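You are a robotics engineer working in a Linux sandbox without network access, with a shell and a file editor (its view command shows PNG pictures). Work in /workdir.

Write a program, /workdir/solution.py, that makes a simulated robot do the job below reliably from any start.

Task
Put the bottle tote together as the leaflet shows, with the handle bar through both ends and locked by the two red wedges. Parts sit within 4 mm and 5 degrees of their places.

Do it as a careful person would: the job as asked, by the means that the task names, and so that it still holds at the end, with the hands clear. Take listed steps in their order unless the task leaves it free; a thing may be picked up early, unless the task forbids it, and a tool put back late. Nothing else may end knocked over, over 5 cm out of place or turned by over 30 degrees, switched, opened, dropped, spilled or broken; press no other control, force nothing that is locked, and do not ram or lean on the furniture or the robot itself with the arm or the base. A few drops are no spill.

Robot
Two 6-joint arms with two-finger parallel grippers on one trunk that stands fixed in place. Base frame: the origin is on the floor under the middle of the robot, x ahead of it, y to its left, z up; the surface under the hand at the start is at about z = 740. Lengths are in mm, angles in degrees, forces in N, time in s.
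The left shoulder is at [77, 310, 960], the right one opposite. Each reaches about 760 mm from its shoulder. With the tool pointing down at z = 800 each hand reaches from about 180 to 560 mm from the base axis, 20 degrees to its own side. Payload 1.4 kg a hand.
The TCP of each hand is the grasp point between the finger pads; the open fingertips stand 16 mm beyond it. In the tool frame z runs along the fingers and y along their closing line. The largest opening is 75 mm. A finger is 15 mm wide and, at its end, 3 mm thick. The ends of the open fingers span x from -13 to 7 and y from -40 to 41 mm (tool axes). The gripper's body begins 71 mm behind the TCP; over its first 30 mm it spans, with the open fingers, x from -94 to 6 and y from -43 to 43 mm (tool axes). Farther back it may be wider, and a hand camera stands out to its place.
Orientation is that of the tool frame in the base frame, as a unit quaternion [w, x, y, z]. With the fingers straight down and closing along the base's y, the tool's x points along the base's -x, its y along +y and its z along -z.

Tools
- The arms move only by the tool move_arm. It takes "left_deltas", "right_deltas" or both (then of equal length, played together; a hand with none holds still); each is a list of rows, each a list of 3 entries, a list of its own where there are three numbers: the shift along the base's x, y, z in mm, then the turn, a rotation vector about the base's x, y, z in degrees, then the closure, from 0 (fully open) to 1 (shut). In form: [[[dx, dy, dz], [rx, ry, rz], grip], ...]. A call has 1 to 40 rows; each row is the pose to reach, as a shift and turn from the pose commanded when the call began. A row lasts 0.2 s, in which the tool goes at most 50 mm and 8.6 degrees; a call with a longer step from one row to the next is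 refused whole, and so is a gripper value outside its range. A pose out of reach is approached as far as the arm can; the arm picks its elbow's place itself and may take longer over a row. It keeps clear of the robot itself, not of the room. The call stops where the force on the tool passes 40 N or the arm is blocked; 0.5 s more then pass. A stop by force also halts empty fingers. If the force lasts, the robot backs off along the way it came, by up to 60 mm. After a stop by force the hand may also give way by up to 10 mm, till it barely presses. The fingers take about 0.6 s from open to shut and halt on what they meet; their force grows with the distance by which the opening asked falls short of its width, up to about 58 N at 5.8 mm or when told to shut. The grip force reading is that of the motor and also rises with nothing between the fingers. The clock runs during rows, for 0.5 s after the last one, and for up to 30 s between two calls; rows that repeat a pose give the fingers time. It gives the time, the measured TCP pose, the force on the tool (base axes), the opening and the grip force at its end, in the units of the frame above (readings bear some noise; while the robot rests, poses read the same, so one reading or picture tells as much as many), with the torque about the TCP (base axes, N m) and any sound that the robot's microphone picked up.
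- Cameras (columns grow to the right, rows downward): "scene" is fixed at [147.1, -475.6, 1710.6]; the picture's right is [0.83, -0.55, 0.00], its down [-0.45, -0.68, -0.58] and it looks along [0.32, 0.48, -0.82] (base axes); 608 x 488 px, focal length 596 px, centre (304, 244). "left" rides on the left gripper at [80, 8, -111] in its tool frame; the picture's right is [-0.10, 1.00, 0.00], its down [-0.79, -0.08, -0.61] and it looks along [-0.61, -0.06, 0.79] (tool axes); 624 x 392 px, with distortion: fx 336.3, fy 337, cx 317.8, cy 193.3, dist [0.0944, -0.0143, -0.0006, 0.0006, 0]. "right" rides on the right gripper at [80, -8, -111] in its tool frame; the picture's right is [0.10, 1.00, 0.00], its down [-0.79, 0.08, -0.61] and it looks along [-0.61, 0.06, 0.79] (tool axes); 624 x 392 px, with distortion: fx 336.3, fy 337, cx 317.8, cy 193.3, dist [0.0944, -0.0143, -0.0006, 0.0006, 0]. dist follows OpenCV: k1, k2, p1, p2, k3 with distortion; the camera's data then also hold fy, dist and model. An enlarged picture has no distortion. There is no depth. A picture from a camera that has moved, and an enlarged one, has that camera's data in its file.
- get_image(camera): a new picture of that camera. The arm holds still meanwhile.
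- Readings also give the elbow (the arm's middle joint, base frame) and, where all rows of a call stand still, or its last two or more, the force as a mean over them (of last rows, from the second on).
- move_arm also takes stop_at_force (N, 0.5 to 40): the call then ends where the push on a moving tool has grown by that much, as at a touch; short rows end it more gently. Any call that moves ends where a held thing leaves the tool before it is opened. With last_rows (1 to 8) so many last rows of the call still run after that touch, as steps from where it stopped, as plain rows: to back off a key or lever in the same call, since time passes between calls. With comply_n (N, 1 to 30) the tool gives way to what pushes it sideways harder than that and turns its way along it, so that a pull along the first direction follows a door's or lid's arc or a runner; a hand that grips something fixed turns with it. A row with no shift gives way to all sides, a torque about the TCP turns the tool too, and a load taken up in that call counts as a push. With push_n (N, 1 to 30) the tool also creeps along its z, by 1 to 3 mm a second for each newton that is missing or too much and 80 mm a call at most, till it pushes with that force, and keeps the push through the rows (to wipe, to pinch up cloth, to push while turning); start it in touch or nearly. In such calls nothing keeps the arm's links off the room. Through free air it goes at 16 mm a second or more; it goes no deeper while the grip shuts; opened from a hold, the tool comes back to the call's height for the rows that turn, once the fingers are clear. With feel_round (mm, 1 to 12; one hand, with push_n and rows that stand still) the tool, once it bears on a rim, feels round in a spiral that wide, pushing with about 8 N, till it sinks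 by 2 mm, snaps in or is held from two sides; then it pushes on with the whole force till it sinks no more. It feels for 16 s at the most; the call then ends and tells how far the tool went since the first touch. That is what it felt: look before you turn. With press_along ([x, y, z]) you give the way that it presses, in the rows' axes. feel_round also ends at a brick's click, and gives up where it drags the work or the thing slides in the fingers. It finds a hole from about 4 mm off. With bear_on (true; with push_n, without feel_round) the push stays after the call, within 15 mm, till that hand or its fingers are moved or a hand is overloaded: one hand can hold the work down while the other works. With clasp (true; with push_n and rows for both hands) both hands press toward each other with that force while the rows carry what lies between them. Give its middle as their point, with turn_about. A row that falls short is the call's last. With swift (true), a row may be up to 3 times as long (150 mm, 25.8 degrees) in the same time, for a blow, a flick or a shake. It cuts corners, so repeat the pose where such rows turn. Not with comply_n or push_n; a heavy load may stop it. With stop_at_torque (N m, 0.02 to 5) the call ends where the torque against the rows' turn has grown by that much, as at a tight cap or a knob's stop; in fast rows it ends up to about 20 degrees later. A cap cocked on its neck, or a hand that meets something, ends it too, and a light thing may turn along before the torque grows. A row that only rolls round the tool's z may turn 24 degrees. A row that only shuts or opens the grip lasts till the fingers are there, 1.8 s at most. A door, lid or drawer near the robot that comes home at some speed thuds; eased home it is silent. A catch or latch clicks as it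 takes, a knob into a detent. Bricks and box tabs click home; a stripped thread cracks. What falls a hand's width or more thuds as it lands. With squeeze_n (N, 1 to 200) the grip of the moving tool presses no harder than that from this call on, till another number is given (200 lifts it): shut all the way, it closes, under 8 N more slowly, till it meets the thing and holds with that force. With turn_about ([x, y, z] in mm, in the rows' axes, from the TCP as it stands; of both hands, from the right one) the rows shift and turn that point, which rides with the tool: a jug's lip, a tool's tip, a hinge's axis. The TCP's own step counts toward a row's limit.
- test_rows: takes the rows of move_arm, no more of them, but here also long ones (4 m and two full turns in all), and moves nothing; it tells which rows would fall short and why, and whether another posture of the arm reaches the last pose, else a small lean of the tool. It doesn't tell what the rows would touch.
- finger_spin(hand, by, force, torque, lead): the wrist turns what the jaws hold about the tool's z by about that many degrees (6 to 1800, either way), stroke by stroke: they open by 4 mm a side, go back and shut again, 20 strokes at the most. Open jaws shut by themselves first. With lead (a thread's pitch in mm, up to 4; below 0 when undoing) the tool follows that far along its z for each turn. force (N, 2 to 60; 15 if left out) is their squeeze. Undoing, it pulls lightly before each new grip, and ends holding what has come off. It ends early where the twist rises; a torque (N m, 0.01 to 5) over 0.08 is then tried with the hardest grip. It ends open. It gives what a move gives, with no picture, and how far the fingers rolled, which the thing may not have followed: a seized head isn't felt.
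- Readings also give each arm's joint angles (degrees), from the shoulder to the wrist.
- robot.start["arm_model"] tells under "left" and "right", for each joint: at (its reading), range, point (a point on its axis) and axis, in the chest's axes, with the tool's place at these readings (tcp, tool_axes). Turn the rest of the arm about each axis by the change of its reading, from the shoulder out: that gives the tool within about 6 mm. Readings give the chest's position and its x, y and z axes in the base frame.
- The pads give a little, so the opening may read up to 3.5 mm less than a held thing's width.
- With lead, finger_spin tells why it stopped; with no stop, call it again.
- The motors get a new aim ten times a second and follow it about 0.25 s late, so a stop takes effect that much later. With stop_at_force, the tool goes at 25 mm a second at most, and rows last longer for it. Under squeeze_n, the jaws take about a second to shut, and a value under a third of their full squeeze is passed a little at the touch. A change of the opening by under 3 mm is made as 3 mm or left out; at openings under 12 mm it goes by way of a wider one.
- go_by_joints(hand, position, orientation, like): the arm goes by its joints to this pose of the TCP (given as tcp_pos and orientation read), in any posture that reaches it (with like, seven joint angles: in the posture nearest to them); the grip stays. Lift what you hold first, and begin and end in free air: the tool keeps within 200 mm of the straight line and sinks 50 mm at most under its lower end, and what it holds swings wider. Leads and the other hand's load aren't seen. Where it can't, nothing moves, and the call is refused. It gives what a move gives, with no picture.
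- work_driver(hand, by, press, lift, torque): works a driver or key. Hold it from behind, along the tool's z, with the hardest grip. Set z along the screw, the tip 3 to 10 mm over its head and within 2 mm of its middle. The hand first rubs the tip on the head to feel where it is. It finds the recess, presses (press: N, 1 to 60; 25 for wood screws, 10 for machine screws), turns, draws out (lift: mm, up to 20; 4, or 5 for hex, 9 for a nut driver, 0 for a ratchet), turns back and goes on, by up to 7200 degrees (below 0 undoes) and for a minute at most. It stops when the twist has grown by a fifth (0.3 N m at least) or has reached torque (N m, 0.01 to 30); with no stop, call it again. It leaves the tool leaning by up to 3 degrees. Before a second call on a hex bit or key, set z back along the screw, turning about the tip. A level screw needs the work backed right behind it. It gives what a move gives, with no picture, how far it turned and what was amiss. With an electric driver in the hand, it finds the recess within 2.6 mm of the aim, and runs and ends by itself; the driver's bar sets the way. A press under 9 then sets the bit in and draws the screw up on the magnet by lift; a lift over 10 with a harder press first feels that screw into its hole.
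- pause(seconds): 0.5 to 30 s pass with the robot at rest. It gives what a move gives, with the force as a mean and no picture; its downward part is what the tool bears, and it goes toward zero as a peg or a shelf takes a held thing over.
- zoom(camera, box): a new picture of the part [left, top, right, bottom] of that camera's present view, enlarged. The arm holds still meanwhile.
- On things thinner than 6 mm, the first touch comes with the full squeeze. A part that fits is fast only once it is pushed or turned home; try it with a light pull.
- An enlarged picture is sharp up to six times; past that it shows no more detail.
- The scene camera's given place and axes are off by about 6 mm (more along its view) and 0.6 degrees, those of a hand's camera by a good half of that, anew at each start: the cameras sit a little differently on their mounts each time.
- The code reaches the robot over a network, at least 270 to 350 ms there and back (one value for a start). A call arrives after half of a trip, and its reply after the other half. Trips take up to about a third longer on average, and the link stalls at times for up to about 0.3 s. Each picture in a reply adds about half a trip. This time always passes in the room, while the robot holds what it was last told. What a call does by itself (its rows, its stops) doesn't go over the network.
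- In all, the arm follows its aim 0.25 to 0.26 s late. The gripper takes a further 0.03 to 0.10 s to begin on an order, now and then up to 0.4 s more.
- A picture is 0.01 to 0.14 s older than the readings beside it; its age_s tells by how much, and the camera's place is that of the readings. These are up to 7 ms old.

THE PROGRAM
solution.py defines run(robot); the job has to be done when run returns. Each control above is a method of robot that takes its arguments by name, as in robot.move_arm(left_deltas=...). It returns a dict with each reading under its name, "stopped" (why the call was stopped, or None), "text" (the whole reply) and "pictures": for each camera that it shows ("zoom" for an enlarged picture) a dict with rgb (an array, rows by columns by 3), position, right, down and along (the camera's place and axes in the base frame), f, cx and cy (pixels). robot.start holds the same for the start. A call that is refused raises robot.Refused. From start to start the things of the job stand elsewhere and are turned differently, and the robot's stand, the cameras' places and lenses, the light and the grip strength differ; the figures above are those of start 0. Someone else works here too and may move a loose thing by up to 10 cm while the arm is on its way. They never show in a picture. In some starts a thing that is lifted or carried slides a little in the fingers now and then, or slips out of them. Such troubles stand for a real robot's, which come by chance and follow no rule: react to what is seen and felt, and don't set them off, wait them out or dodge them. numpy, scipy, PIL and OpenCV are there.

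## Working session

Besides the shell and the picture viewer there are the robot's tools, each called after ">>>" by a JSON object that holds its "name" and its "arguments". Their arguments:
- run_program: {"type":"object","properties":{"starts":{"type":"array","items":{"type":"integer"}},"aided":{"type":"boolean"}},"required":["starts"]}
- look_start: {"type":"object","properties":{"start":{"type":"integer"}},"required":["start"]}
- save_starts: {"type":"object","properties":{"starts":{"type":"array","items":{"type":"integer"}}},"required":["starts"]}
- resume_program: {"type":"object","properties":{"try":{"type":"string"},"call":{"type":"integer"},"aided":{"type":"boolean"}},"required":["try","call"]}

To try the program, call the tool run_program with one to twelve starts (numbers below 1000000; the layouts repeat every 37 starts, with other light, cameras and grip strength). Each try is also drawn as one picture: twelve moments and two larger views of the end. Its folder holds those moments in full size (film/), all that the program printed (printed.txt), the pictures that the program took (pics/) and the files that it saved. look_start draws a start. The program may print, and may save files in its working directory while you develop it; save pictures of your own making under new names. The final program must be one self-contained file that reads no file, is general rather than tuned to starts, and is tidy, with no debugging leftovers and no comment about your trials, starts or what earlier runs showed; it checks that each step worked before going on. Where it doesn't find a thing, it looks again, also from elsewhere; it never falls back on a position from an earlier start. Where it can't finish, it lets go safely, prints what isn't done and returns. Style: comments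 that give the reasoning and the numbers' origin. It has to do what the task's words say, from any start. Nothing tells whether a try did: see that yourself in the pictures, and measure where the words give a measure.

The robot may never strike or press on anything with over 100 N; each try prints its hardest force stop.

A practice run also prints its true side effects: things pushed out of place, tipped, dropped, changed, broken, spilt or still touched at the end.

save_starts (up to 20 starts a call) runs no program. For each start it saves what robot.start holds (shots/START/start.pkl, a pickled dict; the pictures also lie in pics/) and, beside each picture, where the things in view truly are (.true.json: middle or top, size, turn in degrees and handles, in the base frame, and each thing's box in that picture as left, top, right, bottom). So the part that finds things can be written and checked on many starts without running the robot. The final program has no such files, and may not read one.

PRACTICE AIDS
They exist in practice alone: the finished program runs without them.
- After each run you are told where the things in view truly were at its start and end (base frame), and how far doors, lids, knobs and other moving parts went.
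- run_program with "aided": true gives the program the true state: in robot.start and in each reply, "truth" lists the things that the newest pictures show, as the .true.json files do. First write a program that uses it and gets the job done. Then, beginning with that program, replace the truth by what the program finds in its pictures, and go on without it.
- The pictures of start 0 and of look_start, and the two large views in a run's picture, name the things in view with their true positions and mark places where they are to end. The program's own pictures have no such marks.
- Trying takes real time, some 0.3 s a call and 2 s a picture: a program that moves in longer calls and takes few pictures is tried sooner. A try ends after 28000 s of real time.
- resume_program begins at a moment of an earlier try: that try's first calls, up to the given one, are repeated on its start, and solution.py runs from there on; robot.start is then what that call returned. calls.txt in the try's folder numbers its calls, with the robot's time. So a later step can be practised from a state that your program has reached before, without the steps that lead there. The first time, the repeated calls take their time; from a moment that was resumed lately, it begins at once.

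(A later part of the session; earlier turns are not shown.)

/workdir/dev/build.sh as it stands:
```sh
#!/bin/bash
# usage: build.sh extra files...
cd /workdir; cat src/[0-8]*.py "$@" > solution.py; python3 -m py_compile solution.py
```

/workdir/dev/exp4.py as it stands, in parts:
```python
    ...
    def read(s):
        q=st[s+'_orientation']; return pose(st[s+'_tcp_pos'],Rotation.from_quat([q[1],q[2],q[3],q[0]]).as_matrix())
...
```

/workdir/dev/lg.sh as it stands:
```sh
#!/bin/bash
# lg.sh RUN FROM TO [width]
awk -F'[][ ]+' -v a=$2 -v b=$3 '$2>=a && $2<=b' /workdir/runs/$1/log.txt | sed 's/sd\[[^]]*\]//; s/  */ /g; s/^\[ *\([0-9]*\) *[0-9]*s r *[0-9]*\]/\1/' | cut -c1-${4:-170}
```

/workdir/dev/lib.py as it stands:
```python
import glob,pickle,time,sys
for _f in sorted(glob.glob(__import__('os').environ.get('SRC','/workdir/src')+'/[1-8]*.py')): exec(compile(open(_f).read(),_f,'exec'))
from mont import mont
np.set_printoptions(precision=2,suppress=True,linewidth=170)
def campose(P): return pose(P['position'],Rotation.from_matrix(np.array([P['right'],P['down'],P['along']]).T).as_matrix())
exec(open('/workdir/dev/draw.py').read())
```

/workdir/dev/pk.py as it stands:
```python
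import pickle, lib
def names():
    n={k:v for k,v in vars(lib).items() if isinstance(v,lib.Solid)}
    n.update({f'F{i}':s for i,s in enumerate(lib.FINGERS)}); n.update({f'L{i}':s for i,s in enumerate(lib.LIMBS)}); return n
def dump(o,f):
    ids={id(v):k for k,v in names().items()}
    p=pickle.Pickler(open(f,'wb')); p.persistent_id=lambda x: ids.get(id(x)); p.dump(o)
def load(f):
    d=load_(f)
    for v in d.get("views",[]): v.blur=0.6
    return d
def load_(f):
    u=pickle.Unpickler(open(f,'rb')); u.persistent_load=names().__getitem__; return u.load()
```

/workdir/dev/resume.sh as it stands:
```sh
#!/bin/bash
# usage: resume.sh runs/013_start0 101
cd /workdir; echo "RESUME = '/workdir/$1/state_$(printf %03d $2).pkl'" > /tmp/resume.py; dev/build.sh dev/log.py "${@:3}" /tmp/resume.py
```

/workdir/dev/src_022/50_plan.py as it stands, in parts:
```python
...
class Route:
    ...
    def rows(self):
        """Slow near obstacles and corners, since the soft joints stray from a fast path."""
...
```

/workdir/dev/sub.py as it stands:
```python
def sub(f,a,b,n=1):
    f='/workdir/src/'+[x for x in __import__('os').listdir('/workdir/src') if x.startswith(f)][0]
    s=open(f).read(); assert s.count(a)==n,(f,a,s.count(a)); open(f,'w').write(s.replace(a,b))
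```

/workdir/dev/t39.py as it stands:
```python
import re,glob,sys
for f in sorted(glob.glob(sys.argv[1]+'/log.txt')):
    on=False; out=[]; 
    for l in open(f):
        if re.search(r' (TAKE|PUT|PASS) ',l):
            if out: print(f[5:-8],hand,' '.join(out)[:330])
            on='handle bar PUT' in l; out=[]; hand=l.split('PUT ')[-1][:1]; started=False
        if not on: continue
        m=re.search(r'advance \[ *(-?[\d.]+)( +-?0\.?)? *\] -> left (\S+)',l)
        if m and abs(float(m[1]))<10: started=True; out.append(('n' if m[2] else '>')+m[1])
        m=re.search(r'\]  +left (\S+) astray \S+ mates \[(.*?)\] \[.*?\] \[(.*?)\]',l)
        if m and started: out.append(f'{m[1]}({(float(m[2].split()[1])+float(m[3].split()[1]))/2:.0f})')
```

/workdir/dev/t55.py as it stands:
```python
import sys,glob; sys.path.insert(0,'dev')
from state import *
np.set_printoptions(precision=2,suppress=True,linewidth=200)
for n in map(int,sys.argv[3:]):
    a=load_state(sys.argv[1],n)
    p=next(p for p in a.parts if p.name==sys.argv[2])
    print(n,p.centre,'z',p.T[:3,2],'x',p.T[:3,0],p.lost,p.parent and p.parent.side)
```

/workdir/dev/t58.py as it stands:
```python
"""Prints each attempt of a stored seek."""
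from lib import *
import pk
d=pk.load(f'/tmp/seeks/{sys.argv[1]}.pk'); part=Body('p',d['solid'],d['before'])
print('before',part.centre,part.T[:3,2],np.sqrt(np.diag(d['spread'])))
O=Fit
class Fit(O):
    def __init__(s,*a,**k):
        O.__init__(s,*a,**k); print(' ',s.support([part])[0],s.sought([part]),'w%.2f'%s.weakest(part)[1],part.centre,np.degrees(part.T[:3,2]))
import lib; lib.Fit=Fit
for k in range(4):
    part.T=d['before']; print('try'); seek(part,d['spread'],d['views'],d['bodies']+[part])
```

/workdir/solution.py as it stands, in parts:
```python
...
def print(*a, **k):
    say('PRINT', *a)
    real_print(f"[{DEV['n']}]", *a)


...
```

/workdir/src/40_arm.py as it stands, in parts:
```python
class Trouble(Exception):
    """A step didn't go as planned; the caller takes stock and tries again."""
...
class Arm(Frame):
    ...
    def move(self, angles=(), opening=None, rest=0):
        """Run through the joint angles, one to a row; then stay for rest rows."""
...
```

```bash
cd /workdir && python3 - <<'E'
import sys; sys.path.insert(0,'dev')
from sub import sub
sub('40','''
        def retrace(commanded):
            """Take the command back along the rows till the hand is off whatever it has met."""
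            reached = np.linalg.norm((rows - self.angles) * self.LEVERS, axis=1).argmin()
            self.move(rows[max(reached - 5, 0):(commanded or reached) + 1][::-1], rest=2)

        try:
            self.move(rows[1:], opening, rest=2)
        except Stopped:
            retrace(None)
            raise
        if self.strayed:
            retrace(len(rows))
            raise Trouble(f"the {self.side} arm didn't get where it was sent")
''','''        try:
            self.move(rows[1:], opening, rest=2)
        except Stopped:
            self.retrace(rows)
            raise
        if self.strayed:
            self.retrace(rows, len(rows))
            raise Trouble(f"the {self.side} arm didn't get where it was sent")

    def retrace(self, rows, commanded=0):
        """Go back along the rows, of which so many were commanded, till the hand is off whatever it has met."""
        reached = np.linalg.norm((rows - self.angles) * self.LEVERS, axis=1).argmin()
        self.move(rows[max(reached - 5, 0):max(reached + 1, commanded)][::-1], rest=2)
''')
E
OMP_NUM_THREADS=1 python3 dev/t39.py 'runs/022_start*' | tail -14; dev/lg.sh 022_start93 312 328 190; echo; dev/lg.sh 022_start79 205 218 190; echo;  dev/lg.sh 022_start76 440 448 190; echo; dev/lg.sh 022_start91 163 171 190;  echo; dev/lg.sh 022_start91 466 473 190
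```

```text
022_start76 l n0 0.1(-0)
022_start77 r n0 0.5(0)
022_start79 l n0 -0.2(-1)
022_start80 r n0 -0.6(0)
022_start83 l n0 -1.1(-3) n0 -1.2(-2) n0.9 -1.3(-2) n2. -1.1(-1)
022_start83 l n0 -1.8(-1) n1.4 0.5(-1)
022_start84 r n0 1.2(0) n0 -0.2(-0)
022_start86 r n0 1.5(-0) n0 1.0(-0)
022_start87 r n0 2.9(1) n0 0.5(0)
022_start91 r n0 -2.1(0) n0 -3.0(0) n2.4 -1.0(-0)
022_start92 r n0 -0.2(1)
022_start93 l n0 5.5(-3) n0 0.3(-3) >5.9 -2.2(-0) n0 0.0(-0)
315 look r:69/0.90 l:227/0.91 s:133/0.89 | bar 153/0.89 w0.63 [ 152. -282.5 68.7] yaw -79.1 up [-32.2 -17.7] ERR [ 0. -0.5 0.7] yaw -0.1 truetilt 40
319 PRINT the bar has slid in the fingers
319 handle bar TAKE right bar cost 5.2 act 0.0 at [123. 0. 21.] z [-0.5, -0.0, -0.87] x [ 0.9 0. -0.5] open 42 back 60.0
324 look r:69/0.34 s:118/0.69 | bar 13/0.14 w0.05 [ 163.2 -279.9 25.6] yaw -91.4 up [-48.5 0.7] ERR [25.2 3.1 7.6] yaw -14.4 truetilt 89
324 PRINT the bar isn't where it was
326 look r:53/0.70
328 spot bar True 2 [ 137.7 -282.8 18.1] yaw 102.5 up [55.9 12.3] ERR [-0.3 0.2 0.1] yaw -0.5 truetilt 89
328 handle bar TAKE right bar cost 4.9 act 3.0 at [ 2. 11. 11.] z [-0.17, -0.98, -0.0] x [-1. 0.2 0. ] open 44 back 60.0

207 gripped 11.5 of 12.0 lag [ 0. -0. 0.2 -0.1 -0.2 0. ]
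207 lifted far end bottom 11.5
207 INJECTED SLIDE of far end [ 0. -3.9 20.5 -0. 1.6 0.3]
207 end PUT right far end cost 4.2 act 0.0 at [-19. 0. 86.] z [0.95, 0.0, -0.31] x [-0.3 -0. -0.9] open 22 back 75.0
208 watcher [-178.2 217.2 256.4]
213 look r:68/0.84 l:256/0.74 s:149/0.89 | far end 173/0.86 w0.40 [ 0.3 -110.8 103.1] yaw 0.3 up [ 0. -10.] ERR [0.3 0.2 0.1] yaw 0.3 truetilt 10
214 advance [32] -> left 32.0 astray 0.8
214 PRINT the far end has slid in the fingers
215 watcher [-192.4 241.2 219.2]

442 look l:124/0.89 r:90/0.93 s:265/0.94 | bar 129/0.95 w0.84 [ 0.3 -0.4 171. ] yaw -90.3 up [-0.4 0.1] ERR [ 0.3 -0.4 0. ] yaw -0.3 truetilt 180
442 wedge TAKE left wedge 2 cost 2.0 act 0.0 at [-5. 0. 67.] z [0.87, 0.0, -0.5] x [-0.5 0. -0.9] open 34 back 60.0
445 PRINT the left arm didn't get where it was sent
445 wedge TAKE left wedge 2 cost 2.1 act 0.0 at [ 0. -2. 63.] z [0.0, 0.77, -0.64] x [ 0. -0.6 -0.8] open 44 back 60.0
448 look l:120/0.95 | wedge 2 21/0.88 w0.71 [ 0.3 385.1 34.9] yaw -0.2 up [0. 0.4] ERR [ 0.3 0.1 -0.1] yaw -0.2 truetilt 0

167 look r:200/0.90 l:179/0.77 s:147/0.86 | long divider 79/0.94 w0.95 [-0.2 -0.7 47.8] yaw -89.7 up [-0.1 -0.1] ERR [-0.2 0.3 -0.2] yaw 0.3 truetilt 0
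167 short divider TAKE left short divider cost 1.9 act 0.0 at [-28. 0. 58.] z [0.64, 0.0, -0.77] x [-0.8 0. -0.6] open 30 back 60.0
169 PRINT the right arm didn't get where it was sent
169 short divider TAKE left short divider cost 1.8 act 0.0 at [28. 0. 59.] z [0.5, 0.0, -0.87] x [-0.9 0. -0.5] open 30 back 60.0

469 look r:158/0.91 l:168/0.86 s:276/0.94 | bar 159/0.90 w0.51 [ -0.2 2.1 170.9] yaw -90.2 up [-0.5 -0.1] ERR [-0.2 0.1 -0.1] yaw -0.2 truetilt 0
469 wedge TAKE left wedge 2 cost 2.2 act 0.0 at [-2. 0. 66.] z [0.94, 0.0, -0.34] x [-0.3 0. -0.9] open 34 back 75.0
471 PRINT the right arm didn't get where it was sent
471 wedge TAKE left wedge 2 cost 5.2 act 0.0 at [-2. 0. 66.] z [0.94, 0.0, -0.34] x [-0.3 0. -0.9] open 34 back 75.0
```

```bash
cd /workdir && cat dev/inject2.py; OMP_NUM_THREADS=1 python3 dev/t55.py 022_start74 'far end' 38 44; dev/resume.sh runs/022_start74 38; cd dev; OMP_NUM_THREADS=1 python3 t58.py 022_start80_167 | head -30
```

```text
# ======================= development: false beliefs about the load, as after an unnoticed slide =======================
LIMIT = 1300
real_take_up = Assembly.take_up
DEV['fooled'] = set()


def fooling_take_up(self, grip):
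    real_take_up(self, grip)
    if 'rng' not in DEV:
        DEV['rng'] = np.random.default_rng(int(abs(self.robot.start['left_tcp_pos'][0] * 10 + self.robot.start['right_tcp_pos'][2] * 1000)))
    rng, arm = DEV['rng'], grip.arm
    part = arm.load
    if part and not grip.inside and part.name not in DEV['fooled'] and len(DEV['fooled']) < 2 and rng.random() < 0.2:
        DEV['fooled'].add(part.name)
        pads = arm.T @ pose(6 * Z)
        for _ in range(300):
            step = np.r_[unit(Z - pads[:3, 1] * pads[2, 1]) * rng.uniform(0, part.solid.radius / 2), pads[:3, 1] * rng.uniform(-25, 25)]
            T = moved(part.T, step, pads[:3, 3])
            if part.solid.distance(apply(inv(T), pads[:3, 3])) < -2 and Obstacles([(PALM, arm.T)]).gap([(part.solid, T)], 5) > 0 and bottom(part.solid, T) > bottom(part.solid, part.T):
                say('INJECTED SLIDE of', part.name, step)
                real_print(f"[{DEV['n']}] (injected slide)")
                part.T = T
                break


Assembly.take_up = fooling_take_up
38 [  0.84 254.51 194.86] z [-0.31 -0.01  0.95] x [ 0.95 -0.    0.31] False left
44 [-10.19  63.73 120.24] z [ 0.16 -0.54  0.83] x [ 0.99  0.12 -0.12] False left
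before [-0.73 -1.48 48.15] [-0.02 -0.   -1.  ] [2. 4. 2. 1. 2. 1.]
try
  43 44 w0.94 [-0.8  -1.48 48.14] [ -1.47  -0.14 -57.28]
try
  43 44 w0.94 [-0.8  -1.48 48.14] [ -1.47  -0.14 -57.28]
try
  43 44 w0.94 [-0.8  -1.48 48.14] [ -1.47  -0.14 -57.28]
try
  43 44 w0.94 [-0.8  -1.48 48.14] [ -1.47  -0.14 -57.28]
```

```bash
cd /workdir/dev && sed -i "s/seek(part,d\['spread'\],d\['views'\],d\['bodies'\]+\[part\])/seek(part,d['spread'],d['views'],d['bodies']+[part],None,True); print('=>',part.T[2,2])/; s/range(4)/range(1)/" t58.py && for n in 167 183 146; do OMP_NUM_THREADS=1 python3 t58.py 022_start80_$n | grep -v "^  " ; done
```

```text
before [-0.73 -1.48 48.15] [-0.02 -0.   -1.  ] [2. 4. 2. 1. 2. 1.]
try
=> 0.9997757550211781
before [-0.96 -1.37 47.91] [-0.04 -0.01 -1.  ] [2. 4. 2. 1. 2. 1.]
try
=> -0.9993709941221153
before [-5.12 -0.13 60.6 ] [-0.11  0.    0.99] [0.59 1.23 1.25 1.   0.4  0.41]
try
=> 0.9937816859477205
```

>>> {"name": "resume_program", "arguments": {"try": "022_start74", "call": 38, "aided": true}}

```text
start 74: the program ran to its end; ended at 1930 s after 720 calls; force stops 0; side effects: none; picture: runs/023_start74/film.png
truly, at the start (base frame, mm): tote end middle [460.0, 320.0, 849.0], turned 0.0 degrees; tote end middle [460.0, 255.0, 849.0], turned 0.0 degrees; long divider middle [505.0, -280.0, 793.0], turned -90.0 degrees; short divider middle [450.0, 190.0, 789.0], turned 0.0 degrees; side rail middle [395.0, -280.0, 775.0], turned -90.0 degrees; side rail middle [450.0, -280.0, 775.0], turned -90.0 degrees; handle bar middle [640.0, -280.0, 778.0], turned -90.0 degrees; tusk wedge middle [405.0, 385.0, 790.0], turned 0.0 degrees; tusk wedge middle [475.0, 385.0, 790.0], turned 0.0 degrees
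truly, at the end (base frame, mm): tote end middle [464.0, 25.0, 859.0], turned 1.0 degrees; tote end middle [468.0, -162.0, 859.0], turned 1.0 degrees; long divider middle [466.0, -68.0, 803.0], turned -89.0 degrees; short divider middle [465.0, -68.0, 807.0], turned 2.0 degrees; side rail middle [534.0, -67.0, 833.0], turned 91.0 degrees; side rail middle [398.0, -70.0, 833.0], turned 91.0 degrees; handle bar middle [466.0, -68.0, 926.0], turned 91.0 degrees; tusk wedge middle [464.0, 39.0, 939.0], turned 2.0 degrees; tusk wedge middle [467.0, -174.0, 939.0], turned -179.0 degrees
[40] the left arm was stopped: stopped in row 13 (left hand): the arm was blocked; the commanded pose is now the measured one
[50] the left arm was stopped: stopped in row 22 (left hand): the arm was blocked; the commanded pose is now the measured one
[58] the left arm didn't get where it was sent
[64] there is no grasp that gets the end to its place
[333] the rail 1 has slid in the fingers
[346] the rail 1 has slid in the fingers
[584] the right arm was stopped: out of reach
[653] there is no grasp that gets the wedge to its place
```

```bash
cd /workdir && dev/lg.sh 023_start74 38 80 190 | head -30; dev/lg.sh 023_start74 570 670 170 | grep -v "advance\| left -\?[0-9]" | head -40
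```

```text
38 end PUT left far end cost 3.2 act 0.0 at [-34. -1. 96.] z [0.67, -0.01, -0.74] x [-0.7 -0. -0.7] open 28 back 60.0
39 !! stopped in row 29 (left hand): the arm was blocked; the commanded pose is now the measured one clock: 128.4 | left_tcp_pos: [458.7, 45.9, 929.8] | left_orientation: [0.356, 0.115, 0.87
40 !! stopped in row 13 (left hand): the arm was blocked; the commanded pose is now the measured one clock: 132.4 | left_tcp_pos: [467.5, 84.6, 917.0] | left_orientation: [0.341, 0.059, 0.91
40 PRINT the left arm was stopped: stopped in row 13 (left hand): the arm was blocked; the commanded pose is now the measured one
43 watcher [-158.5 -177.7 238.3]
47 look l:55/0.86 r:161/0.90 s:154/0.90 | far end 84/0.92 w0.74 [ 9.4 178.3 104.2] yaw 7.3 up [ 13.4 -23.7] ERR [13.4 18.3 0.2] yaw -0.7 truetilt 28
47 end PASS right far end cost 2.1 act 0.0 at [ 19. 0. 107.] z [-0.94, -0.0, -0.34] x [ 0.3 0. -0.9] open 28 back 60.0
49 !! stopped in row 22 (left hand): the arm was blocked; the commanded pose is now the measured one clock: 168.6 | left_tcp_pos: [469.0, 131.7, 920.4] | left_orientation: [0.356, -0.075, 0.
50 PRINT the left arm was stopped: stopped in row 22 (left hand): the arm was blocked; the commanded pose is now the measured one
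52 watcher [-110. -46. 241.5]
55 look l:36/0.92 r:241/0.89 | far end 96/0.93 w0.80 [ 25.4 192. 120. ] yaw 10.6 up [ 11.4 -11.6] ERR [13.4 17. 1. ] yaw -1.4 truetilt 16
55 end PUT left far end cost 4.4 act 0.0 at [-17. -1. 151.] z [0.82, -0.01, -0.58] x [-0.6 -0. -0.8] open 28 back 60.0
58 PRINT the left arm didn't get where it was sent
60 watcher [-193.9 -279.4 197.6]
64 look l:12/0.75 r:222/0.94 s:174/0.94 | far end 101/0.89 w0.78 [ 34.8 -95. 137.1] yaw 1.5 up [-3.1 7.4] ERR [ 6.8 17. 0.1] yaw -1.5 truetilt 8
64 PRINT there is no grasp that gets the end to its place
74 look r:54/0.89
78 look l:38/0.93
79 spot far end True 3 [-193.9 -76.5 80. ] yaw -90.1 up [0.4 0. ] ERR [ 8.1 23.5 1. ] yaw -1.1 truetilt 0
79 end TAKE left far end cost 1.7 act 0.0 at [-19. 0. 107.] z [0.94, 0.0, -0.34] x [-0.3 0. -0.9] open 34 back 60.0
571 FOLLOWED far end [ 0. -90.6 103.5] yaw -0.0 up [-0. 2.1] ERR [ 7. 18.4 -0.5] yaw -1.0 truetilt 2
571 look r:138/0.93 l:166/0.84 s:256/0.91 | bar 143/0.98 w0.79 [ -0.6 -33.2 171.3] yaw 90.1 up [0. 0.1] ERR [ 8.4 15.8 0.3] yaw -0.9 truetilt 0
576 FOLLOWED far end [ -0.1 -93.8 103.5] yaw -0.0 up [-0. -0.] ERR [ 6.9 18.2 -0.5] yaw -1.0 truetilt 0
576 look r:161/0.94 l:185/0.96 s:271/0.93 | bar 139/0.97 w0.73 [ -0.6 -27.8 171. ] yaw 90.0 up [ 0. -0.1] ERR [ 8.4 16.2 0. ] yaw -1.0 truetilt 0
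577 watcher [-279.2 -2.1 301.2]
581 look r:159/0.94 l:314/0.97 s:253/0.95 | bar 167/0.98 w0.76 [ -0.5 -25.9 171. ] yaw 90.0 up [ 0.1 -0.1] ERR [ 8.5 18.1 0. ] yaw -1.0 truetilt 0
582 !! None clock: 1490.9 | left_tcp_pos: [326.3, -85.0, 1035.0] | left_orientation: [0.368, -0.01, 0.93, -0.004] | left_force: [-0.7, 0.7, -0.5] | left_torque: [-0.02, 0
584 PRINT the right arm was stopped: out of reach
586 watcher [-204. -171. 275.1]
589 FOLLOWED far end [ -0.4 -95.3 103.9] yaw -0.2 up [ 0. -1.1] ERR [ 6.6 18.7 -0.1] yaw -1.2 truetilt 1
589 look r:68/0.97 l:146/0.95 s:217/0.96 | bar 130/0.97 w0.69 [ -1.1 -241.9 172.9] yaw 89.9 up [-0.3 0.2] ERR [ 2.9 18.1 0.9] yaw -1.1 truetilt 0
589 handle bar PUT right bar cost 10.7 act 0.0 at [-112. 1. 9.] z [-0.01, 0.0, -1.0] x [ 1. 0. -0.] open 29 back 60.0
590 watcher [-204.4 189.1 257.6]
594 look r:66/0.94 l:194/0.96 s:227/0.95 | bar 134/0.94 w0.70 [ -1.3 -241.9 172.6] yaw 90.0 up [0. 0.2] ERR [ 2.7 19.1 -0.4] yaw -2.0 truetilt 1
598 look r:77/0.96 l:114/0.95 s:222/0.96 | bar 122/0.92 w0.38 [ -1.1 -231.8 169.2] yaw 89.2 up [ 0.4 -0.4] ERR [ 3.9 19.2 -0.8] yaw -0.8 truetilt 1
603 look r:85/0.96 l:109/0.93 s:185/0.82 | bar 126/0.92 w0.56 [ -1.7 -222.5 170.6] yaw 89.6 up [ 0.1 -0.5] ERR [ 4.3 16.5 -1.4] yaw -1.4 truetilt 1
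604 watcher [-278. -18.1 296.3]
608 FOLLOWED far end [ -0.4 -93.4 103.8] yaw 0.0 up [0. 0.1] ERR [ 6.6 18.6 -0.2] yaw -1.0 truetilt 0
608 look r:110/0.94 l:186/0.94 s:227/0.94 | bar 112/0.90 w0.43 [ -1. -169.3 170.3] yaw 89.7 up [ 0.2 -0.6] ERR [ 5. 18.7 -0.7] yaw -1.3 truetilt 1
612 look r:122/0.96 l:188/0.92 s:253/0.97 | bar 120/0.92 w0.49 [ -0.7 -117.6 170.6] yaw 89.8 up [ 0.3 -0.1] ERR [ 6.3 19.4 -1.4] yaw -1.2 truetilt 1
616 look r:106/0.91 l:182/0.97 s:299/0.96 | bar 131/0.96 w0.64 [ 0.4 -68.7 170.1] yaw 89.7 up [-0.2 2.3] ERR [ 7.4 18.3 0.1] yaw -1.3 truetilt 3
620 look r:131/0.96 l:186/0.97 s:292/0.96 | bar 131/0.95 w0.69 [ 0.1 -41.2 171.7] yaw 89.8 up [-0.2 0. ] ERR [ 8.1 18.8 -0.3] yaw -1.2 truetilt 0
624 look r:152/0.94 l:178/0.98 s:286/0.96 | bar 123/0.99 w0.93 [ -0.4 -30.9 172. ] yaw 89.8 up [-0. 0.1] ERR [ 8.6 19.1 -0. ] yaw -1.2 truetilt 0
625 watcher [-279.5 -2.7 299.6]
629 look r:157/0.95 l:319/0.96 s:259/0.97 | bar 164/0.97 w0.86 [ -0.2 -30.7 171.9] yaw 89.8 up [-0.1 0.1] ERR [ 8.8 18.3 -0.1] yaw -1.2 truetilt 0
633 look r:177/0.95 l:190/0.96 s:245/0.94 | bar 133/0.94 w0.67 [ 0. 0. 172.1] yaw 89.7 up [ 0.1 -0.1] ERR [ 9. 19. 0.1] yaw -1.3 truetilt 0
639 look r:151/0.92 l:194/0.94 s:250/0.95 | bar 140/0.92 w0.65 [ -0. 0.7 171. ] yaw 89.7 up [-0.4 -0. ] ERR [ 9. 18.7 0. ] yaw -1.3 truetilt 0
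639 wedge TAKE left wedge 2 cost 1.8 act 0.0 at [ 0. 0. 66.] z [-0.0, -0.0, -1.0] x [ 0. -1. 0.] open 44 back 60.0
644 look l:173/0.90 s:145/0.91 | wedge 2 42/0.95 w0.85 [ 0.4 385.6 34.8] yaw -0.3 up [ 0. -0.4] ERR [18.4 18.6 -0.2] yaw -1.3 truetilt 0
649 gripped 20.9 of 22.0 lag [ 0.1 -0. 0.2 -0.2 -0. -0.1]
653 look l:186/0.94 s:125/0.91 | wedge 2 34/0.85 w0.71 [ 0.3 386.3 86.6] yaw -0.2 up [ 0.3 -0.3] ERR [18.3 19.3 -0.4] yaw -1.2 truetilt 0
653 lifted wedge 2 bottom 54.5
653 PRINT there is no grasp that gets the wedge to its place
661 look l:105/0.82
664 look r:90/0.89
665 spot wedge 2 True 3 [-194.1 240.2 17.8] yaw -134.0 up [ 0.4 -0.7] ERR [14.9 23.2 0.8] yaw -0.0 truetilt 0
665 wedge TAKE right wedge 2 cost 3.5 act 0.0 at [-2. 0. 69.] z [-0.34, -0.0, -0.94] x [ 0.9 0. -0.3] open 34 back 60.0
668 look r:236/0.69 | wedge 2 26/1.00 w1.00 [-192.9 240.4 18. ] yaw -134.4 up [-0.2 -0.7] ERR [16.1 23.4 1. ] yaw -0.4 truetilt 0
```

View /workdir/runs/023_start74/film.png

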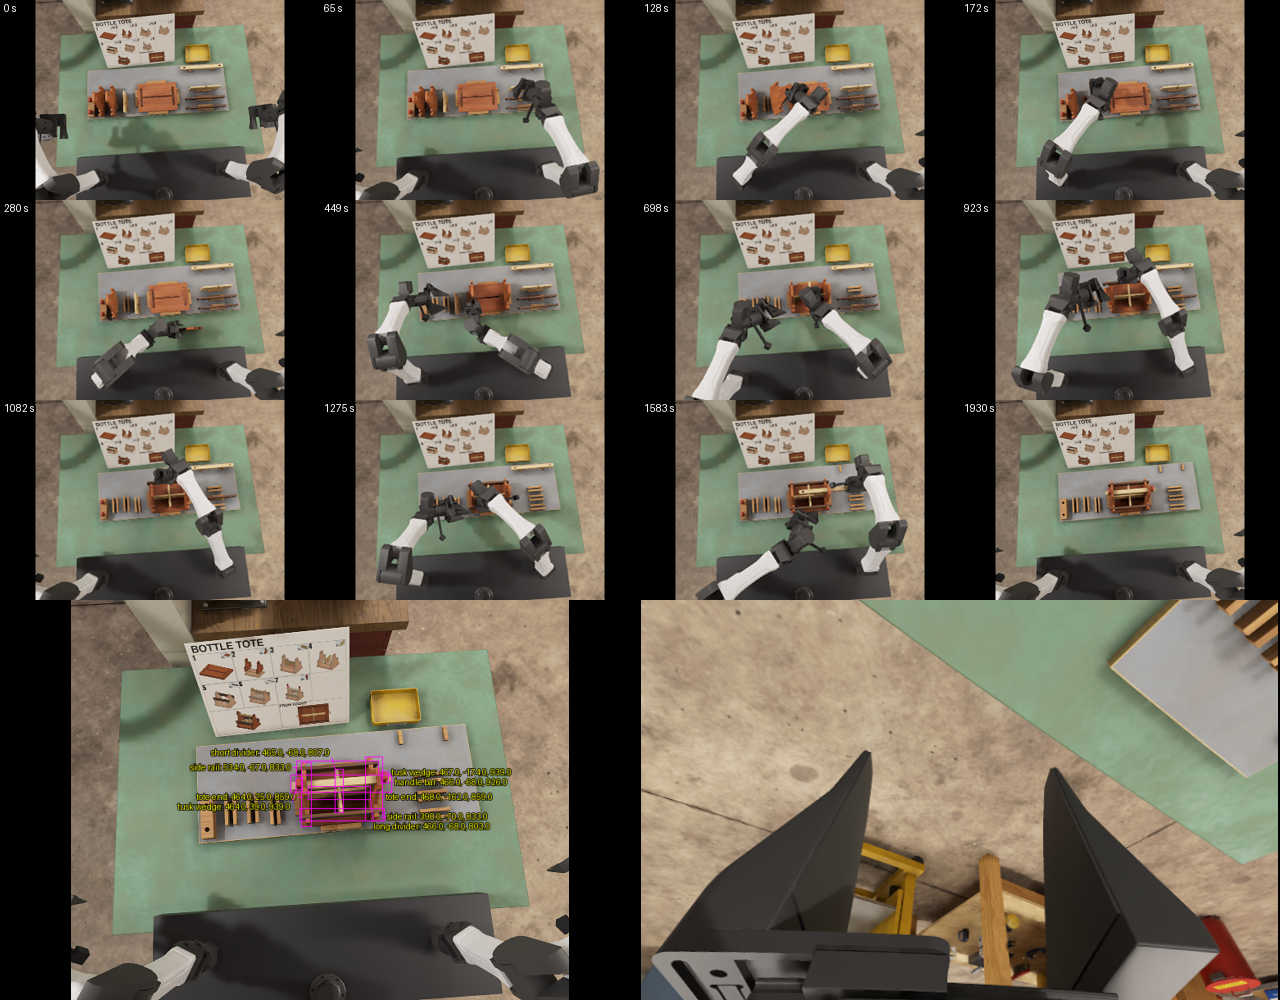

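```bash
cd /workdir && cat src/30_kin.py; sed -n 1,295p src/50_plan.py
```

```text
# ---------------------------------------------------------------------------
# The arm: a turning base, three parallel pitch joints, a wrist yaw and a roll.
# Link lengths and ranges are those of robot.start["arm_model"]; the angles are
# counted so that one set of formulas serves both arms.
# ---------------------------------------------------------------------------

UPPER_ARM, FOREARM, WRIST_LINK = np.array([0, 0, 264.0]), np.array([245.0, 0, 60]), np.array([74.0, 0, 0])
TOOL_ON_WRIST = pose((166.3, 0, -44), (0, 90, 0))
# The elbow's limit is set 14 degrees short of the straight arm, which leaves 4 mm of reach for corrections.
LIMITS = np.array([(-148, 148), (-88, 118), (-62, 85), (-88, 88), (-88, 88), (-118, 118)], float)
JOINT_AXES = np.array([Z, Y, Y, Y, Z, X])
LINKS = np.array([(0, 0, 0), (20, 0, 0), UPPER_ARM, FOREARM, WRIST_LINK, (0, 0, 0)])


def chain(base, angles):
    """Poses of the six joints and of the tool."""
    turns = Rotation.from_rotvec(JOINT_AXES * np.reshape(angles, (6, 1)), degrees=True).as_matrix()
    poses = [pose(base)]
    for link, turn in zip(LINKS, turns):
        poses.append(poses[-1] @ pose(link, turn))
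    return poses[1:] + [poses[-1] @ TOOL_ON_WRIST]


def angles_for(base, T):
    """Elbow-up joint angles for tool poses (any leading shape); NaN where the arm is too short."""
    wrist = T @ inv(TOOL_ON_WRIST)
    x, y, z = np.moveaxis(wrist[..., :3, 3] - base, -1, 0)
    swing = np.arctan2(y, x)
    c, s = np.cos(swing)[..., None], np.sin(swing)[..., None]
    out, side = c * wrist[..., 0, :3] + s * wrist[..., 1, :3], c * wrist[..., 1, :3] - s * wrist[..., 0, :3]
    pitch = np.arctan2(-wrist[..., 2, 0], out[..., 0])
    pitch = np.where(pitch < -np.pi / 2, pitch + 2 * np.pi, pitch)
    r, h = np.hypot(x, y) - LINKS[1, 0] - WRIST_LINK[0] * np.cos(pitch), z + WRIST_LINK[0] * np.sin(pitch)
    a, b = UPPER_ARM[2], np.linalg.norm(FOREARM)
    with np.errstate(invalid="ignore"):
        bend = np.arccos((r * r + h * h - a * a - b * b) / (2 * a * b))
    shoulder = np.arctan2(r, h) - np.arctan2(b * np.sin(bend), a + b * np.cos(bend))
    elbow = bend - np.arctan2(FOREARM[0], FOREARM[2])
    return np.degrees(np.stack([swing, shoulder, elbow, pitch - shoulder - elbow,
                                np.arcsin(np.clip(side[..., 0], -1, 1)), np.arctan2(-side[..., 2], side[..., 1])], -1))


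def leeway(angles):
    """Degrees to the nearest joint limit; very negative out of reach."""
    return np.nan_to_num(np.minimum(angles - LIMITS[:, 0], LIMITS[:, 1] - angles), nan=-99).min(-1)


def finger(side):
    """A finger with its inner face at y = 0, from its sections (z, back edge, thickness)."""
    sections = [box((back, 6.5), (0, side * thick), (z,))
                for z, back, thick in ((16, -4.5, 3), (-12, -28, 6.5), (-46, -63, 19), (-53, -94, 22), (-62, -94, 22))]
    return Solid([np.vstack(pair) for pair in zip(sections, sections[1:])], "robot", outlined=False)


# The robot's shape, measured in enlarged pictures: the fingers closely, the rest a little too large.
FINGERS = [finger(1), finger(-1)]
PALM = Solid([box((-95, 8), (-43, 43), (-86, -62)), box((-95, -15), (-29, 29), (-112, -86)),
              box((-73, -15), (-29, 29), (-192, -112)), box((-15, 72), (-12, 12), (-128, -114)),
              box((70, 105), (-22, 22), (-137, -101))], "robot", outlined=False)
LIMBS = [Solid([piece], "robot", outlined=False) for piece in (
    box((-35, 35), (-42, 42), (130, 300)),
    np.vstack([box((-38, 38), (-45, 45), (-35, 92)), box((210, 278), (-40, 40), (28, 92))]),
    np.vstack([box((-32, 32), (-40, 40), (-32, 32)), box((42, 106), (-32, 32), (-32, 82))]))]
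TRUNK = Solid([box((-90, 155), (-445, 445), (600, 900)), box((-95, -20), (-35, 35), (900, 1380)),
               box((-95, 90), (-70, 70), (1380, 1700))]
              + both(box((15, 115), (255, 345), (900, 1000)), flip=(1, -1, 1)), "robot", outlined=False)
SHOULDERS = {"left": np.array([60, 300, 960.0]), "right": np.array([60, -300, 960.0])}
WIDE_OPEN = 75.0


def hand_at(T, opening):
    return [(solid, shifted(T, side * T[:3, 1] * opening / 2)) for solid, side in zip(FINGERS, (1, -1))] + [(PALM, T)]


# ---------------------------------------------------------------------------
# Planning.  Costs are rough marks for risk: a few for a cramped, stretched or
# lopsided grasp, five for passing the part to the other hand.
# ---------------------------------------------------------------------------

BACK = 60           # mm along the fingers at which the open hand stands ready, if its reach allows
HANDOVER_COST = 5


def backed(T, by=BACK):
    return T @ pose(-by * Z)


class Grasps:
    """Tool poses in a part's frame at which the pads lie flat on it, with their widths and costs."""

    # Points in the tool's x-z plane: the pad, the finger behind it, and what has to stay off the part.
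    PAD = [(x, z) for z, back in ((14, -3), (10, -5), (5, -8), (0, -11), (-5, -15)) for x in (back, 5)]
    SHANK = [(-25, -14), (-10, -14), (6, -14)]
    HAND = [(7, -25), (-15, -25), (-38, -25), (-55, -38), (-75, -48), (-98, -50), (40, -106), (68, -93), (108, -93)]

    def __init__(self, poses, widths, costs, inside=False):
        self.poses, self.widths, self.costs, self.inside = poses, widths, costs, inside

    @classmethod
    def of(cls, solid):
        return cls(*(np.concatenate(column) for column in zip(*(cls._across(solid, axis) for axis in range(3)))))

    @classmethod
    def _across(cls, solid, axis):
        u, v = (axis + 1) % 3, (axis + 2) % 3
        U, V, N = np.eye(3)[[u, v, axis]]
        low, size = solid.corners.min(0), solid.size
        # Maps of where the two fingers would meet the part, by rays from so far away that they are parallel.
        cells = np.mgrid[-0.5:size[u] + 1, -0.5:size[v] + 1]
        flat = (cells[0] + low[u])[..., None] * U + (cells[1] + low[v])[..., None] * V
        faces = []
        for side in (1, -1):
            origin = solid.centre + side * 1e7 * N
            faces.append((1 - solid.hit(origin, flat.reshape(-1, 3) - origin)[0]).reshape(cells[0].shape) * side * origin[axis])
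        # Sites for the fingertips, closer together towards the part's edges, where room is short.
        even = [np.linspace(-1, 1, 2 * int(size[k] / np.clip(size[k] / 14, 2, 8) / 2) + 1) for k in (u, v)]
        sites = box(*(1.3 * t - 0.3 * t ** 3 for t in even), (0,))[:, :2] * (size[[u, v]] / 2 - 1.5) + size[[u, v]] / 2
        found = []
        for angle in np.radians(np.arange(0, 360, 10)):
            for flip in (1, -1):
                z = np.cos(angle) * U + np.sin(angle) * V
                R = np.c_[np.cross(flip * N, z), flip * N, z]
                tcp = sites - 9 * z[[u, v]]
                points = tcp[:, None] + np.array(cls.PAD + cls.SHANK + cls.HAND) @ R[[u, v]][:, [0, 2]].T
                cell = np.clip(np.floor(points).astype(int) + 1, 0, np.subtract(cells[0].shape, 1))
                heights = np.array([face[cell[..., 0], cell[..., 1]] for face in faces])
                pads, rest = len(cls.PAD), len(cls.PAD + cls.SHANK)
                outer = heights[..., :rest].max(2)
                touch = (heights[..., :pads] > outer[..., None] - 0.5).all(0).mean(1)
                good = (touch >= 0.4) & (outer.sum(0) < 70) & np.isinf(heights[0, :, rest:]).all(1)
                poses = np.tile(pose(turn=R), (good.sum(), 1, 1))
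                poses[:, (u, v), 3] = tcp[good] + low[[u, v]]
                poses[:, axis, 3] = (outer[0, good] - outer[1, good]) / 2
                found.append((poses, outer.sum(0)[good], 5 * (1 - touch[good]) ** 2))
        return [np.concatenate(column) for column in zip(*found)]

    @classmethod
    def in_notches(cls, solid):
        """For a plate that lies flat and is too wide or hemmed in: the shut fingertips are spread in a notch."""
        found = []
        for (x, low, high, width), side, flip, lean in product(NOTCHES[solid], (1, -1), (1, -1), np.radians(range(-30, 31, 10))):
            z = side * np.cos(lean) * Y + np.sin(lean) * Z
            # The lower corner of the 11 mm wide tips stays 1.8 mm short of the plate's far face.
            depth = solid.size[1] / 2 - 1.8 - 5.5 * abs(np.sin(lean))
            for along in np.linspace(low + 6, high - 6, 7):
                T = pose((x, side * depth, along), np.c_[np.cross(flip * X, z), flip * X, z]) @ pose((-1, 0, -16))
                found.append((T, width - 7.8, 2 * abs(lean)))  # 7.8 mm: both fingers at the notch's rim
        return cls(*map(np.array, zip(*found)), inside=True)

    @classmethod
    def on_top(cls, part):
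        """For dragging a part: the shut fingertips, slanting any way, just above the middle of its upper side."""
        eye, offsets = apply(part.T, part.solid.filling.mean(0)) + 1e5 * Z, box(*[(-0.3, 0, 0.3)] * 2, (0,))
        rays = part.solid.radius * offsets - 1e5 * Z
        reach = cast(eye, rays, [part])[0]
        found = []
        for R in Rotation.random(2000, random_state=1).as_matrix():
            tip = min(FINGERS[0].corners @ R.T, FINGERS[1].corners @ R.T, key=lambda corners: corners[:, 2].min())
            found += [(inv(part.T) @ pose(eye + far * ray + 3 * Z - tip[tip[:, 2].argmin()], R), 0,
                       20 * np.linalg.norm(offset) + 6 * (1 + R[2, 2]))
                      for far, ray, offset in zip(reach, rays, offsets) if R[2, 2] < -0.25 and np.isfinite(far)]
        return cls(*map(np.array, zip(*found)), inside=True)

    @classmethod
    def held_by(cls, arm):
        return cls(inv(arm.load.local)[None], np.array([arm.opening + 1]), np.zeros(1), arm.asked > arm.opening)

    def grip(self, arm, index, cost):
        return Grip(arm, self.poses[index], self.widths[index], self.inside, cost)

    def shunning(self, failed):
        """The same grasps, dearer the more often one like them has failed."""
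        return Grasps(self.poses, self.widths, self.costs + 6 * sum(self.near(T, 20, 25) for T in failed), self.inside)

    def near(self, other, mm, degrees):
        return ((np.linalg.norm(self.poses[:, :3, 3] - other[:3, 3], axis=1) < mm)
                & ((self.poses[:, :3, :3] * other[:3, :3]).sum((1, 2)) > 1 + 2 * np.cos(np.radians(degrees))))


def posture_cost(arm, T, least=3):
    """Marks for coming close to a joint's limit; endless with less than so many degrees to spare."""
    spare = leeway(arm.angles_for(T))
    return np.where(spare >= least, 7 / np.maximum(spare, 3), np.inf)


def lopsidedness(solid, T, grasps):
    """Marks for how far the part's weight hangs to the side of the pads."""
    lever = (solid.filling.mean(0) - grasps[..., :3, 3]) @ np.swapaxes(T[..., :3, :3], -1, -2)
    return np.linalg.norm(lever[..., :2], axis=-1) / 45 + np.linalg.norm(lever, axis=-1) / 150


class Action:
    """Taking a part up or, run backwards, putting it in.  The hand is open at path[0] and shut along the rest."""

    def __init__(self, part, path, obstacles, rooms, cost, way=None):
        self.part, self.path, self.rooms, self.cost, self.way = part, path, rooms, cost, way
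        self.with_part, self.without_part = obstacles

    def guess(self, arm, grasps, least):
        """For all grasps at once: the cost of the posture, and that of being cramped as far as a rough test tells."""
        ajar = -grasps.widths.min() if grasps.inside else min(self.rooms)
        stages = [(self.path[0], 0, ajar), (self.path[-1], 0, 0), (self.path[0], BACK / 2, ajar)]
        stages += [(T, 0, 0) for T in self.path[1:-1]]
        posture, room = np.zeros(len(grasps.costs)), np.full(len(grasps.costs), 10.0)
        for sparseness in (12, 2):
            for T, by, wider in stages:
                still = np.flatnonzero(np.isfinite(posture) & (room > 0))
                hands = backed(T @ grasps.poses[still], by)
                if sparseness == 12:
                    posture[still] = np.maximum(posture[still], posture_cost(arm, hands, least))
                    still, hands = still[np.isfinite(posture[still])], hands[np.isfinite(posture[still])]
                aside = hands[:, None, :3, 1] * (grasps.widths[still, None, None] + wider) / 2
                for solid, side in ((PALM, 0), (FINGERS[0], 1), (FINGERS[1], -1)):
                    points = np.vstack([solid.corners, solid.skin[::sparseness]]) @ hands[:, :3, :3].transpose(0, 2, 1)
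                    gaps = self.without_part.rough_gaps(points + hands[:, None, :3, 3] + side * aside)
                    room[still] = np.minimum(room[still], gaps.min(1) + 1.5)
        cramp = np.where(room > 0, 8 / np.maximum(room, 1), np.inf)
        return self.cost + lopsidedness(self.part.solid, self.path[0], grasps.poses) + posture, cramp

    def test(self, grip, least):
        """The cost of being cramped, with the opening and the distance to stand back that are the least so."""
        arm, grasp, width = grip.arm, grip.grasp, grip.width

        def gap(obstacles, T, opening):
            angles = arm.angles_for(T)
            return obstacles.gap(arm.shape(angles, opening), 18) if leeway(angles) > 0 else -9

        best = (-9, 0, 0, 0)
        for opening in {grip.ajar(room) for room in self.rooms}:
            room = 10
            for back in BACK * np.arange(6) / 4:
                here = gap(self.with_part, backed(self.path[0] @ grasp, back), opening)
                room = min(room, here)
                if room < max(least, best[0]):
                    break
                # The hand gets to where it stands back, and leaves it, by a free route, which needs more room.
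                if back >= BACK / 2:
                    best = max(best, (min(room, here - 7), -abs(back - BACK), opening, back))
        room = best[0]
        for T in self.path[1:]:
            room = min(room, gap(self.without_part, T @ grasp, width)) if room >= least else room
        return (8 / max(room, 1) if room >= least else np.inf), *best[2:]


class Options:
    """The grasps with which an arm can do one of some actions.  The slow tests are made only when asked for."""

    def __init__(self, arm, grasps, actions, degrees=3, mm=1):
        """degrees and mm: the least to spare at the joints' limits and around the hand."""
        self.arm, self.grasps, self.actions, self.mm = arm, grasps, actions, mm
        self.bases, self.cramps = np.stack([action.guess(arm, grasps, degrees) for action in actions], 1)
        self.bases += grasps.costs / 2  # a grasp counts twice: for taking and for putting
        self.guess, self.known = (self.bases + self.cramps).min(0), {}

    def grip(self, index):
        """The cheapest grip with a grasp; its cost is endless if none will do."""
        if index not in self.known:
            best = self.grasps.grip(self.arm, index, np.inf)
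            for k in np.argsort(self.bases[:, index] + self.cramps[:, index]):
                if self.bases[k, index] + self.cramps[k, index] < best.cost:
                    cramp, *clearances = self.actions[k].test(best, self.mm)
                    if self.bases[k, index] + cramp < best.cost:
                        best.cost, best.action = self.bases[k, index] + cramp, self.actions[k]
                        best.opening, best.back = clearances
            self.known[index] = best
        return self.known[index]

    def shortlist(self, count):
        """Cheap grips that differ from one another."""
        cost, grips = self.guess.copy(), []
        for _ in range(700):
            index = cost.argmin()
            if np.isinf(cost[index]) or len(grips) == count:
                break
            grip = self.grip(index)
            if grip.cost < cost[index] + 0.5:
                grips.append(grip)
                cost[self.grasps.near(grip.grasp, self.actions[0].part.solid.radius / 4, 35)] = np.inf
            else:
                # Its close neighbours will hardly do better.
                alike = self.grasps.near(grip.grasp, 3, 5)
                cost[alike] = np.maximum(cost[alike], grip.cost)
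        return grips


class Grip:
    """An arm with a grasp, and what it does with it, if anything besides passing the part on."""

    def __init__(self, arm, grasp, width, inside, cost=0):
        self.arm, self.grasp, self.width, self.inside, self.cost = arm, grasp, width, inside, cost
        self.action, self.opening, self.back = None, self.ajar(16), BACK

    def ajar(self, room):
        """The opening with which the fingers come and go."""
        return 0 if self.inside else min(self.width + room, WIDE_OPEN)

    def in_the_air(self):
        return Grip(self.arm, self.grasp, self.width, self.inside)


def one_hand_plan(taking, putting, limit):
    """The cheapest grasp that serves for both, as its cost and its first grip."""
    guess, best = taking.guess + putting.guess, (limit, None)
    for _ in range(900):
        index = guess.argmin()
        if guess[index] >= best[0]:
            break
        cost = putting.grip(index).cost
        if np.isfinite(cost):
            cost += taking.grip(index).cost
        guess[taking.grasps.near(taking.grasps.poses[index], 1 if np.isfinite(cost) else 4, 5)] = np.inf
        if cost < best[0]:
            best = (cost, taking.grip(index))
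    return best


MEETING_TURNS = Rotation.random(500, random_state=1).as_matrix()


def meeting(solid, giver, taker, obstacles):
    """The cost and the part's pose for passing it on in front of the robot."""
    def apart(shape):
        """The least gap between the two while one holds the part and the other comes or goes."""
        return min(Obstacles(shape(a, 0)).gap(sum((shape(b, by) for by in (0, BACK / 2, BACK)), []), 25)
                   for a, b in (grips, grips[::-1]))

    grips = giver.in_the_air(), taker.in_the_air()
    room = apart(lambda grip, by: hand_at(backed(grip.grasp, by), grip.opening))
    if room < 8:
        return np.inf, None
    # Clear of the trunk's platform, and no higher than the hands can point down.
    places = box((280, 330, 380), (-120, -40, 40, 120), (920, 980, 1040))
    poses = np.tile(np.eye(4), (len(places), len(MEETING_TURNS), 1, 1))
    poses[..., :3, :3], poses[..., :3, 3] = MEETING_TURNS, places[:, None]
    poses = giver.arm.stand @ poses.reshape(-1, 4, 4) @ pose(-solid.centre)
    cost = np.full(len(poses), 50 / room - 2)
    for grip, by in ((giver, 0), (taker, 0), (giver, BACK), (taker, BACK)):
        cost += (posture_cost(grip.arm, backed(poses @ grip.grasp, by), 6) + lopsidedness(solid, poses, grip.grasp) / 2) / 2
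        poses, cost = poses[np.isfinite(cost)], cost[np.isfinite(cost)]
    for index in np.argsort(cost)[:80]:
        def shape(grip, by):
            return grip.arm.shape(grip.arm.angles_for(backed(poses[index] @ grip.grasp, by)), grip.opening)

        whole = sum((shape(grip, by) for grip in grips for by in (0, BACK)), [(solid, poses[index])])
        if obstacles.gap(whole, 30) >= 30 and apart(shape) >= room - 1:
            return cost[index], poses[index]
    return np.inf, None


def relay_plan(solid, firsts, lasts, spares, obstacles, limit):
    """The cheapest chain of grips with one or two handovers: its cost, first two grips and their meeting."""
    chains = [(a, b) for a in firsts for b in lasts if a.arm is not b.arm]
    chains += [(a, b, c) for a in firsts for c in lasts for b in spares if a.arm is c.arm is not b.arm]
    meetings, best = {}, (limit, None)
    for least, _, grips in sorted((sum(grip.cost for grip in grips) + HANDOVER_COST * (len(grips) - 1), k, grips)
                                  for k, grips in enumerate(chains)):
        if least + 1 >= best[0] or len(meetings) > 1200:
            break
        for pair in zip(grips, grips[1:]):
            if pair not in meetings:
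                meetings[pair] = meeting(solid, *pair, obstacles)
            least += meetings[pair][0]
            if least >= best[0]:
                break
        else:
            best = (least, (*grips[:2], meetings[grips[:2]][1]))
    return best
```

```bash
cd /workdir && dev/build.sh && awk 'length>120{n++} length>125{m++} END{print n,m}' solution.py; awk 'length>120{print FILENAME":"FNR": "length}' src/*.py | tr '\n' ' '; python3 -m pyflakes solution.py 2>&1 | head; grep -l Traceback runs/0{17,18,19,20,21,22,23}*/log.txt; python3 - <<'E'
import ast,re,collections
src=open('/workdir/solution.py').read(); t=ast.parse(src)
names=collections.Counter(re.findall(r'[A-Za-z_]\w*',src))
for n in ast.walk(t):
    if isinstance(n,(ast.FunctionDef,ast.ClassDef)) and names[n.name]<2: print('unused def',n.name)
    if isinstance(n,ast.Name) and isinstance(n.ctx,ast.Store) and names[n.id]<2: print('unused name',n.id,n.lineno)
    if isinstance(n,ast.Attribute) and isinstance(n.ctx,ast.Store) and names[n.attr]<2: print('unused attr',n.attr,n.lineno)
    if isinstance(n,ast.alias) and names[(n.asname or n.name)]<2: print('unused import',n.name)
for f in ast.walk(t):
    if isinstance(f,ast.FunctionDef):
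        loads={n.id for n in ast.walk(f) if isinstance(n,ast.Name) and isinstance(n.ctx,ast.Load)}
        for n in ast.walk(f):
            if isinstance(n,ast.Name) and isinstance(n.ctx,ast.Store) and n.id not in loads and n.id!='_': print('unused local',f.name,n.id)
        for a in f.args.args:
            if a.arg not in loads and a.arg not in('self','cls'): print('unused arg',f.name,a.arg)
E
```

```text
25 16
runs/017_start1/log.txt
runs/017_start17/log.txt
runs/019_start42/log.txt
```

```bash
cd /workdir && for f in runs/017_start1 runs/017_start17 runs/019_start42; do grep -A40 Traceback $f/log.txt | grep -v "^  " | sed -n 2p; done; awk 'length>120{print FILENAME":"FNR": "$0}' src/*.py
```

```text
RuntimeError: call limit
RuntimeError: call limit
RuntimeError: call limit
src/10_geom.py:236:             low, high = (np.clip(np.ceil((end - self.CORNER) / self.CELL), 0, self.CELLS).astype(int) for end in (low, high))
src/20_vision.py:108:         mitre = np.concatenate([body.solid.mitres[:len(edges)] @ body.T[:3, :3].T for body, edges in zip(bodies, chosen)])[edge]
src/20_vision.py:131:         self.push = np.c_[self.across, -(self.across * flat).sum(1)] @ view.camera.T[:3, :3].T * (view.f / self.depth)[:, None]
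src/20_vision.py:149:         kept = self.view.shows(pixels).all(1) & (depth > 30).all(1) & (np.linalg.norm(pixels[:, 1] - pixels[:, 0], axis=1) > 4)
src/20_vision.py:308:         motions = np.concatenate([np.c_[np.tile(axis, (len(arms), 1)), np.radians(np.cross(arms, axis))] for axis in np.eye(3)])
src/25_search.py:50:         column, row = np.moveaxis(np.clip(pixels / self.GRID, 0, np.subtract(self.depth.shape[::-1], 1)).astype(int), -1, 0)
src/25_search.py:70:         score = sum(stain.at(points).mean(1) for stain in stains) - len(stains) * (sunk + (points[:, :30, 2] < -40)).mean(1)
src/25_search.py:76:     turns = (Rotation.from_rotvec(Z * RANDOM.uniform(0, 7, (count, 1))).as_matrix() @ UPRIGHTS[RANDOM.integers(24, size=count)])
src/40_arm.py:67:         poses = [self.stand @ T for T in chain(SHOULDERS[self.side] + errors[self.SHOULDER], angles + errors[self.OFFSETS])]
src/50_plan.py:40:             faces.append((1 - solid.hit(origin, flat.reshape(-1, 3) - origin)[0]).reshape(cells[0].shape) * side * origin[axis])
src/50_plan.py:67:         for (x, low, high, width), side, flip, lean in product(NOTCHES[solid], (1, -1), (1, -1), np.radians(range(-30, 31, 10))):
src/50_plan.py:264:         cost += (posture_cost(grip.arm, backed(poses @ grip.grasp, by), 6) + lopsidedness(solid, poses, grip.grasp) / 2) / 2
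src/50_plan.py:339:             spots = np.array([apply(self.arm.links(node)[-1] @ self.arm.load.local, self.arm.load.pivot) for node in nodes])
src/50_plan.py:344:             over_tote = np.clip(125 - np.maximum(-flat.real, abs(flat.imag) + 10), 0, 40) / 40 * (self.arm.load.solid is WEDGE)
src/50_plan.py:358:         nearer = np.array([shifted(self.arm.links(angles)[-1], RANDOM.uniform((-280, 0, -30), (0, 0, 90))) for angles in middles()])
src/50_plan.py:393:             if would_be < was - 25 and leeway(new) > 2 and self.spare(new) > 0 and self.clear(before, new) and self.clear(after, new):
src/60_eyes.py:191:         overlap = sum((body.solid.distance(apply(inv(body.T), inside)) < -1).mean() for body in fit.bodies if body is not part)
src/60_eyes.py:283:             return doubt_about(pose(turn=T[:3, :3]), doubt(mm + mm * axis, np.maximum(mm / 2, roll * axis)), np.zeros(3))
src/60_eyes.py:300:                 part.lost = np.diag(Fit(views, bodies, {part: doubt(15, 15)}, [part], search=False).cover)[:3].max() > 3.5 ** 2
src/60_eyes.py:349:             known = inv(block_diag(doubt(2, 0.4), doubt(2, 0.4), doubt(2, 2), *[IN_JOINT] * len(mates))) + news(worker.camera)
src/70_work.py:24:             lift = next((lift for lift in (25, 35, 50, 70, 100) if without.gap([(part.solid, shifted(T, lift * Z))], 12) >= 12), 130)
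src/70_work.py:163:             arm.slide([moved(arm.T, np.r_[0, 0, 0, np.degrees(np.cross(lever, right_by) / (lever @ lever))], wrist)], pace=3, rest=2)
src/70_work.py:209:         above, margin = (30 + part.solid.radius, 50) if part.lost else (30, Route.MARGIN)  # it may hang lower than known
src/70_work.py:308:         if job and not self.holder and all(part.lost for part in self.loose(job)) and not any(map(self.find, self.loose(job))):
src/70_work.py:445:             self.arms = [arm] + self.assembly.post_watcher(arm, [row for row in sweep if leeway(row) > -5], angles(gate + 3),
```

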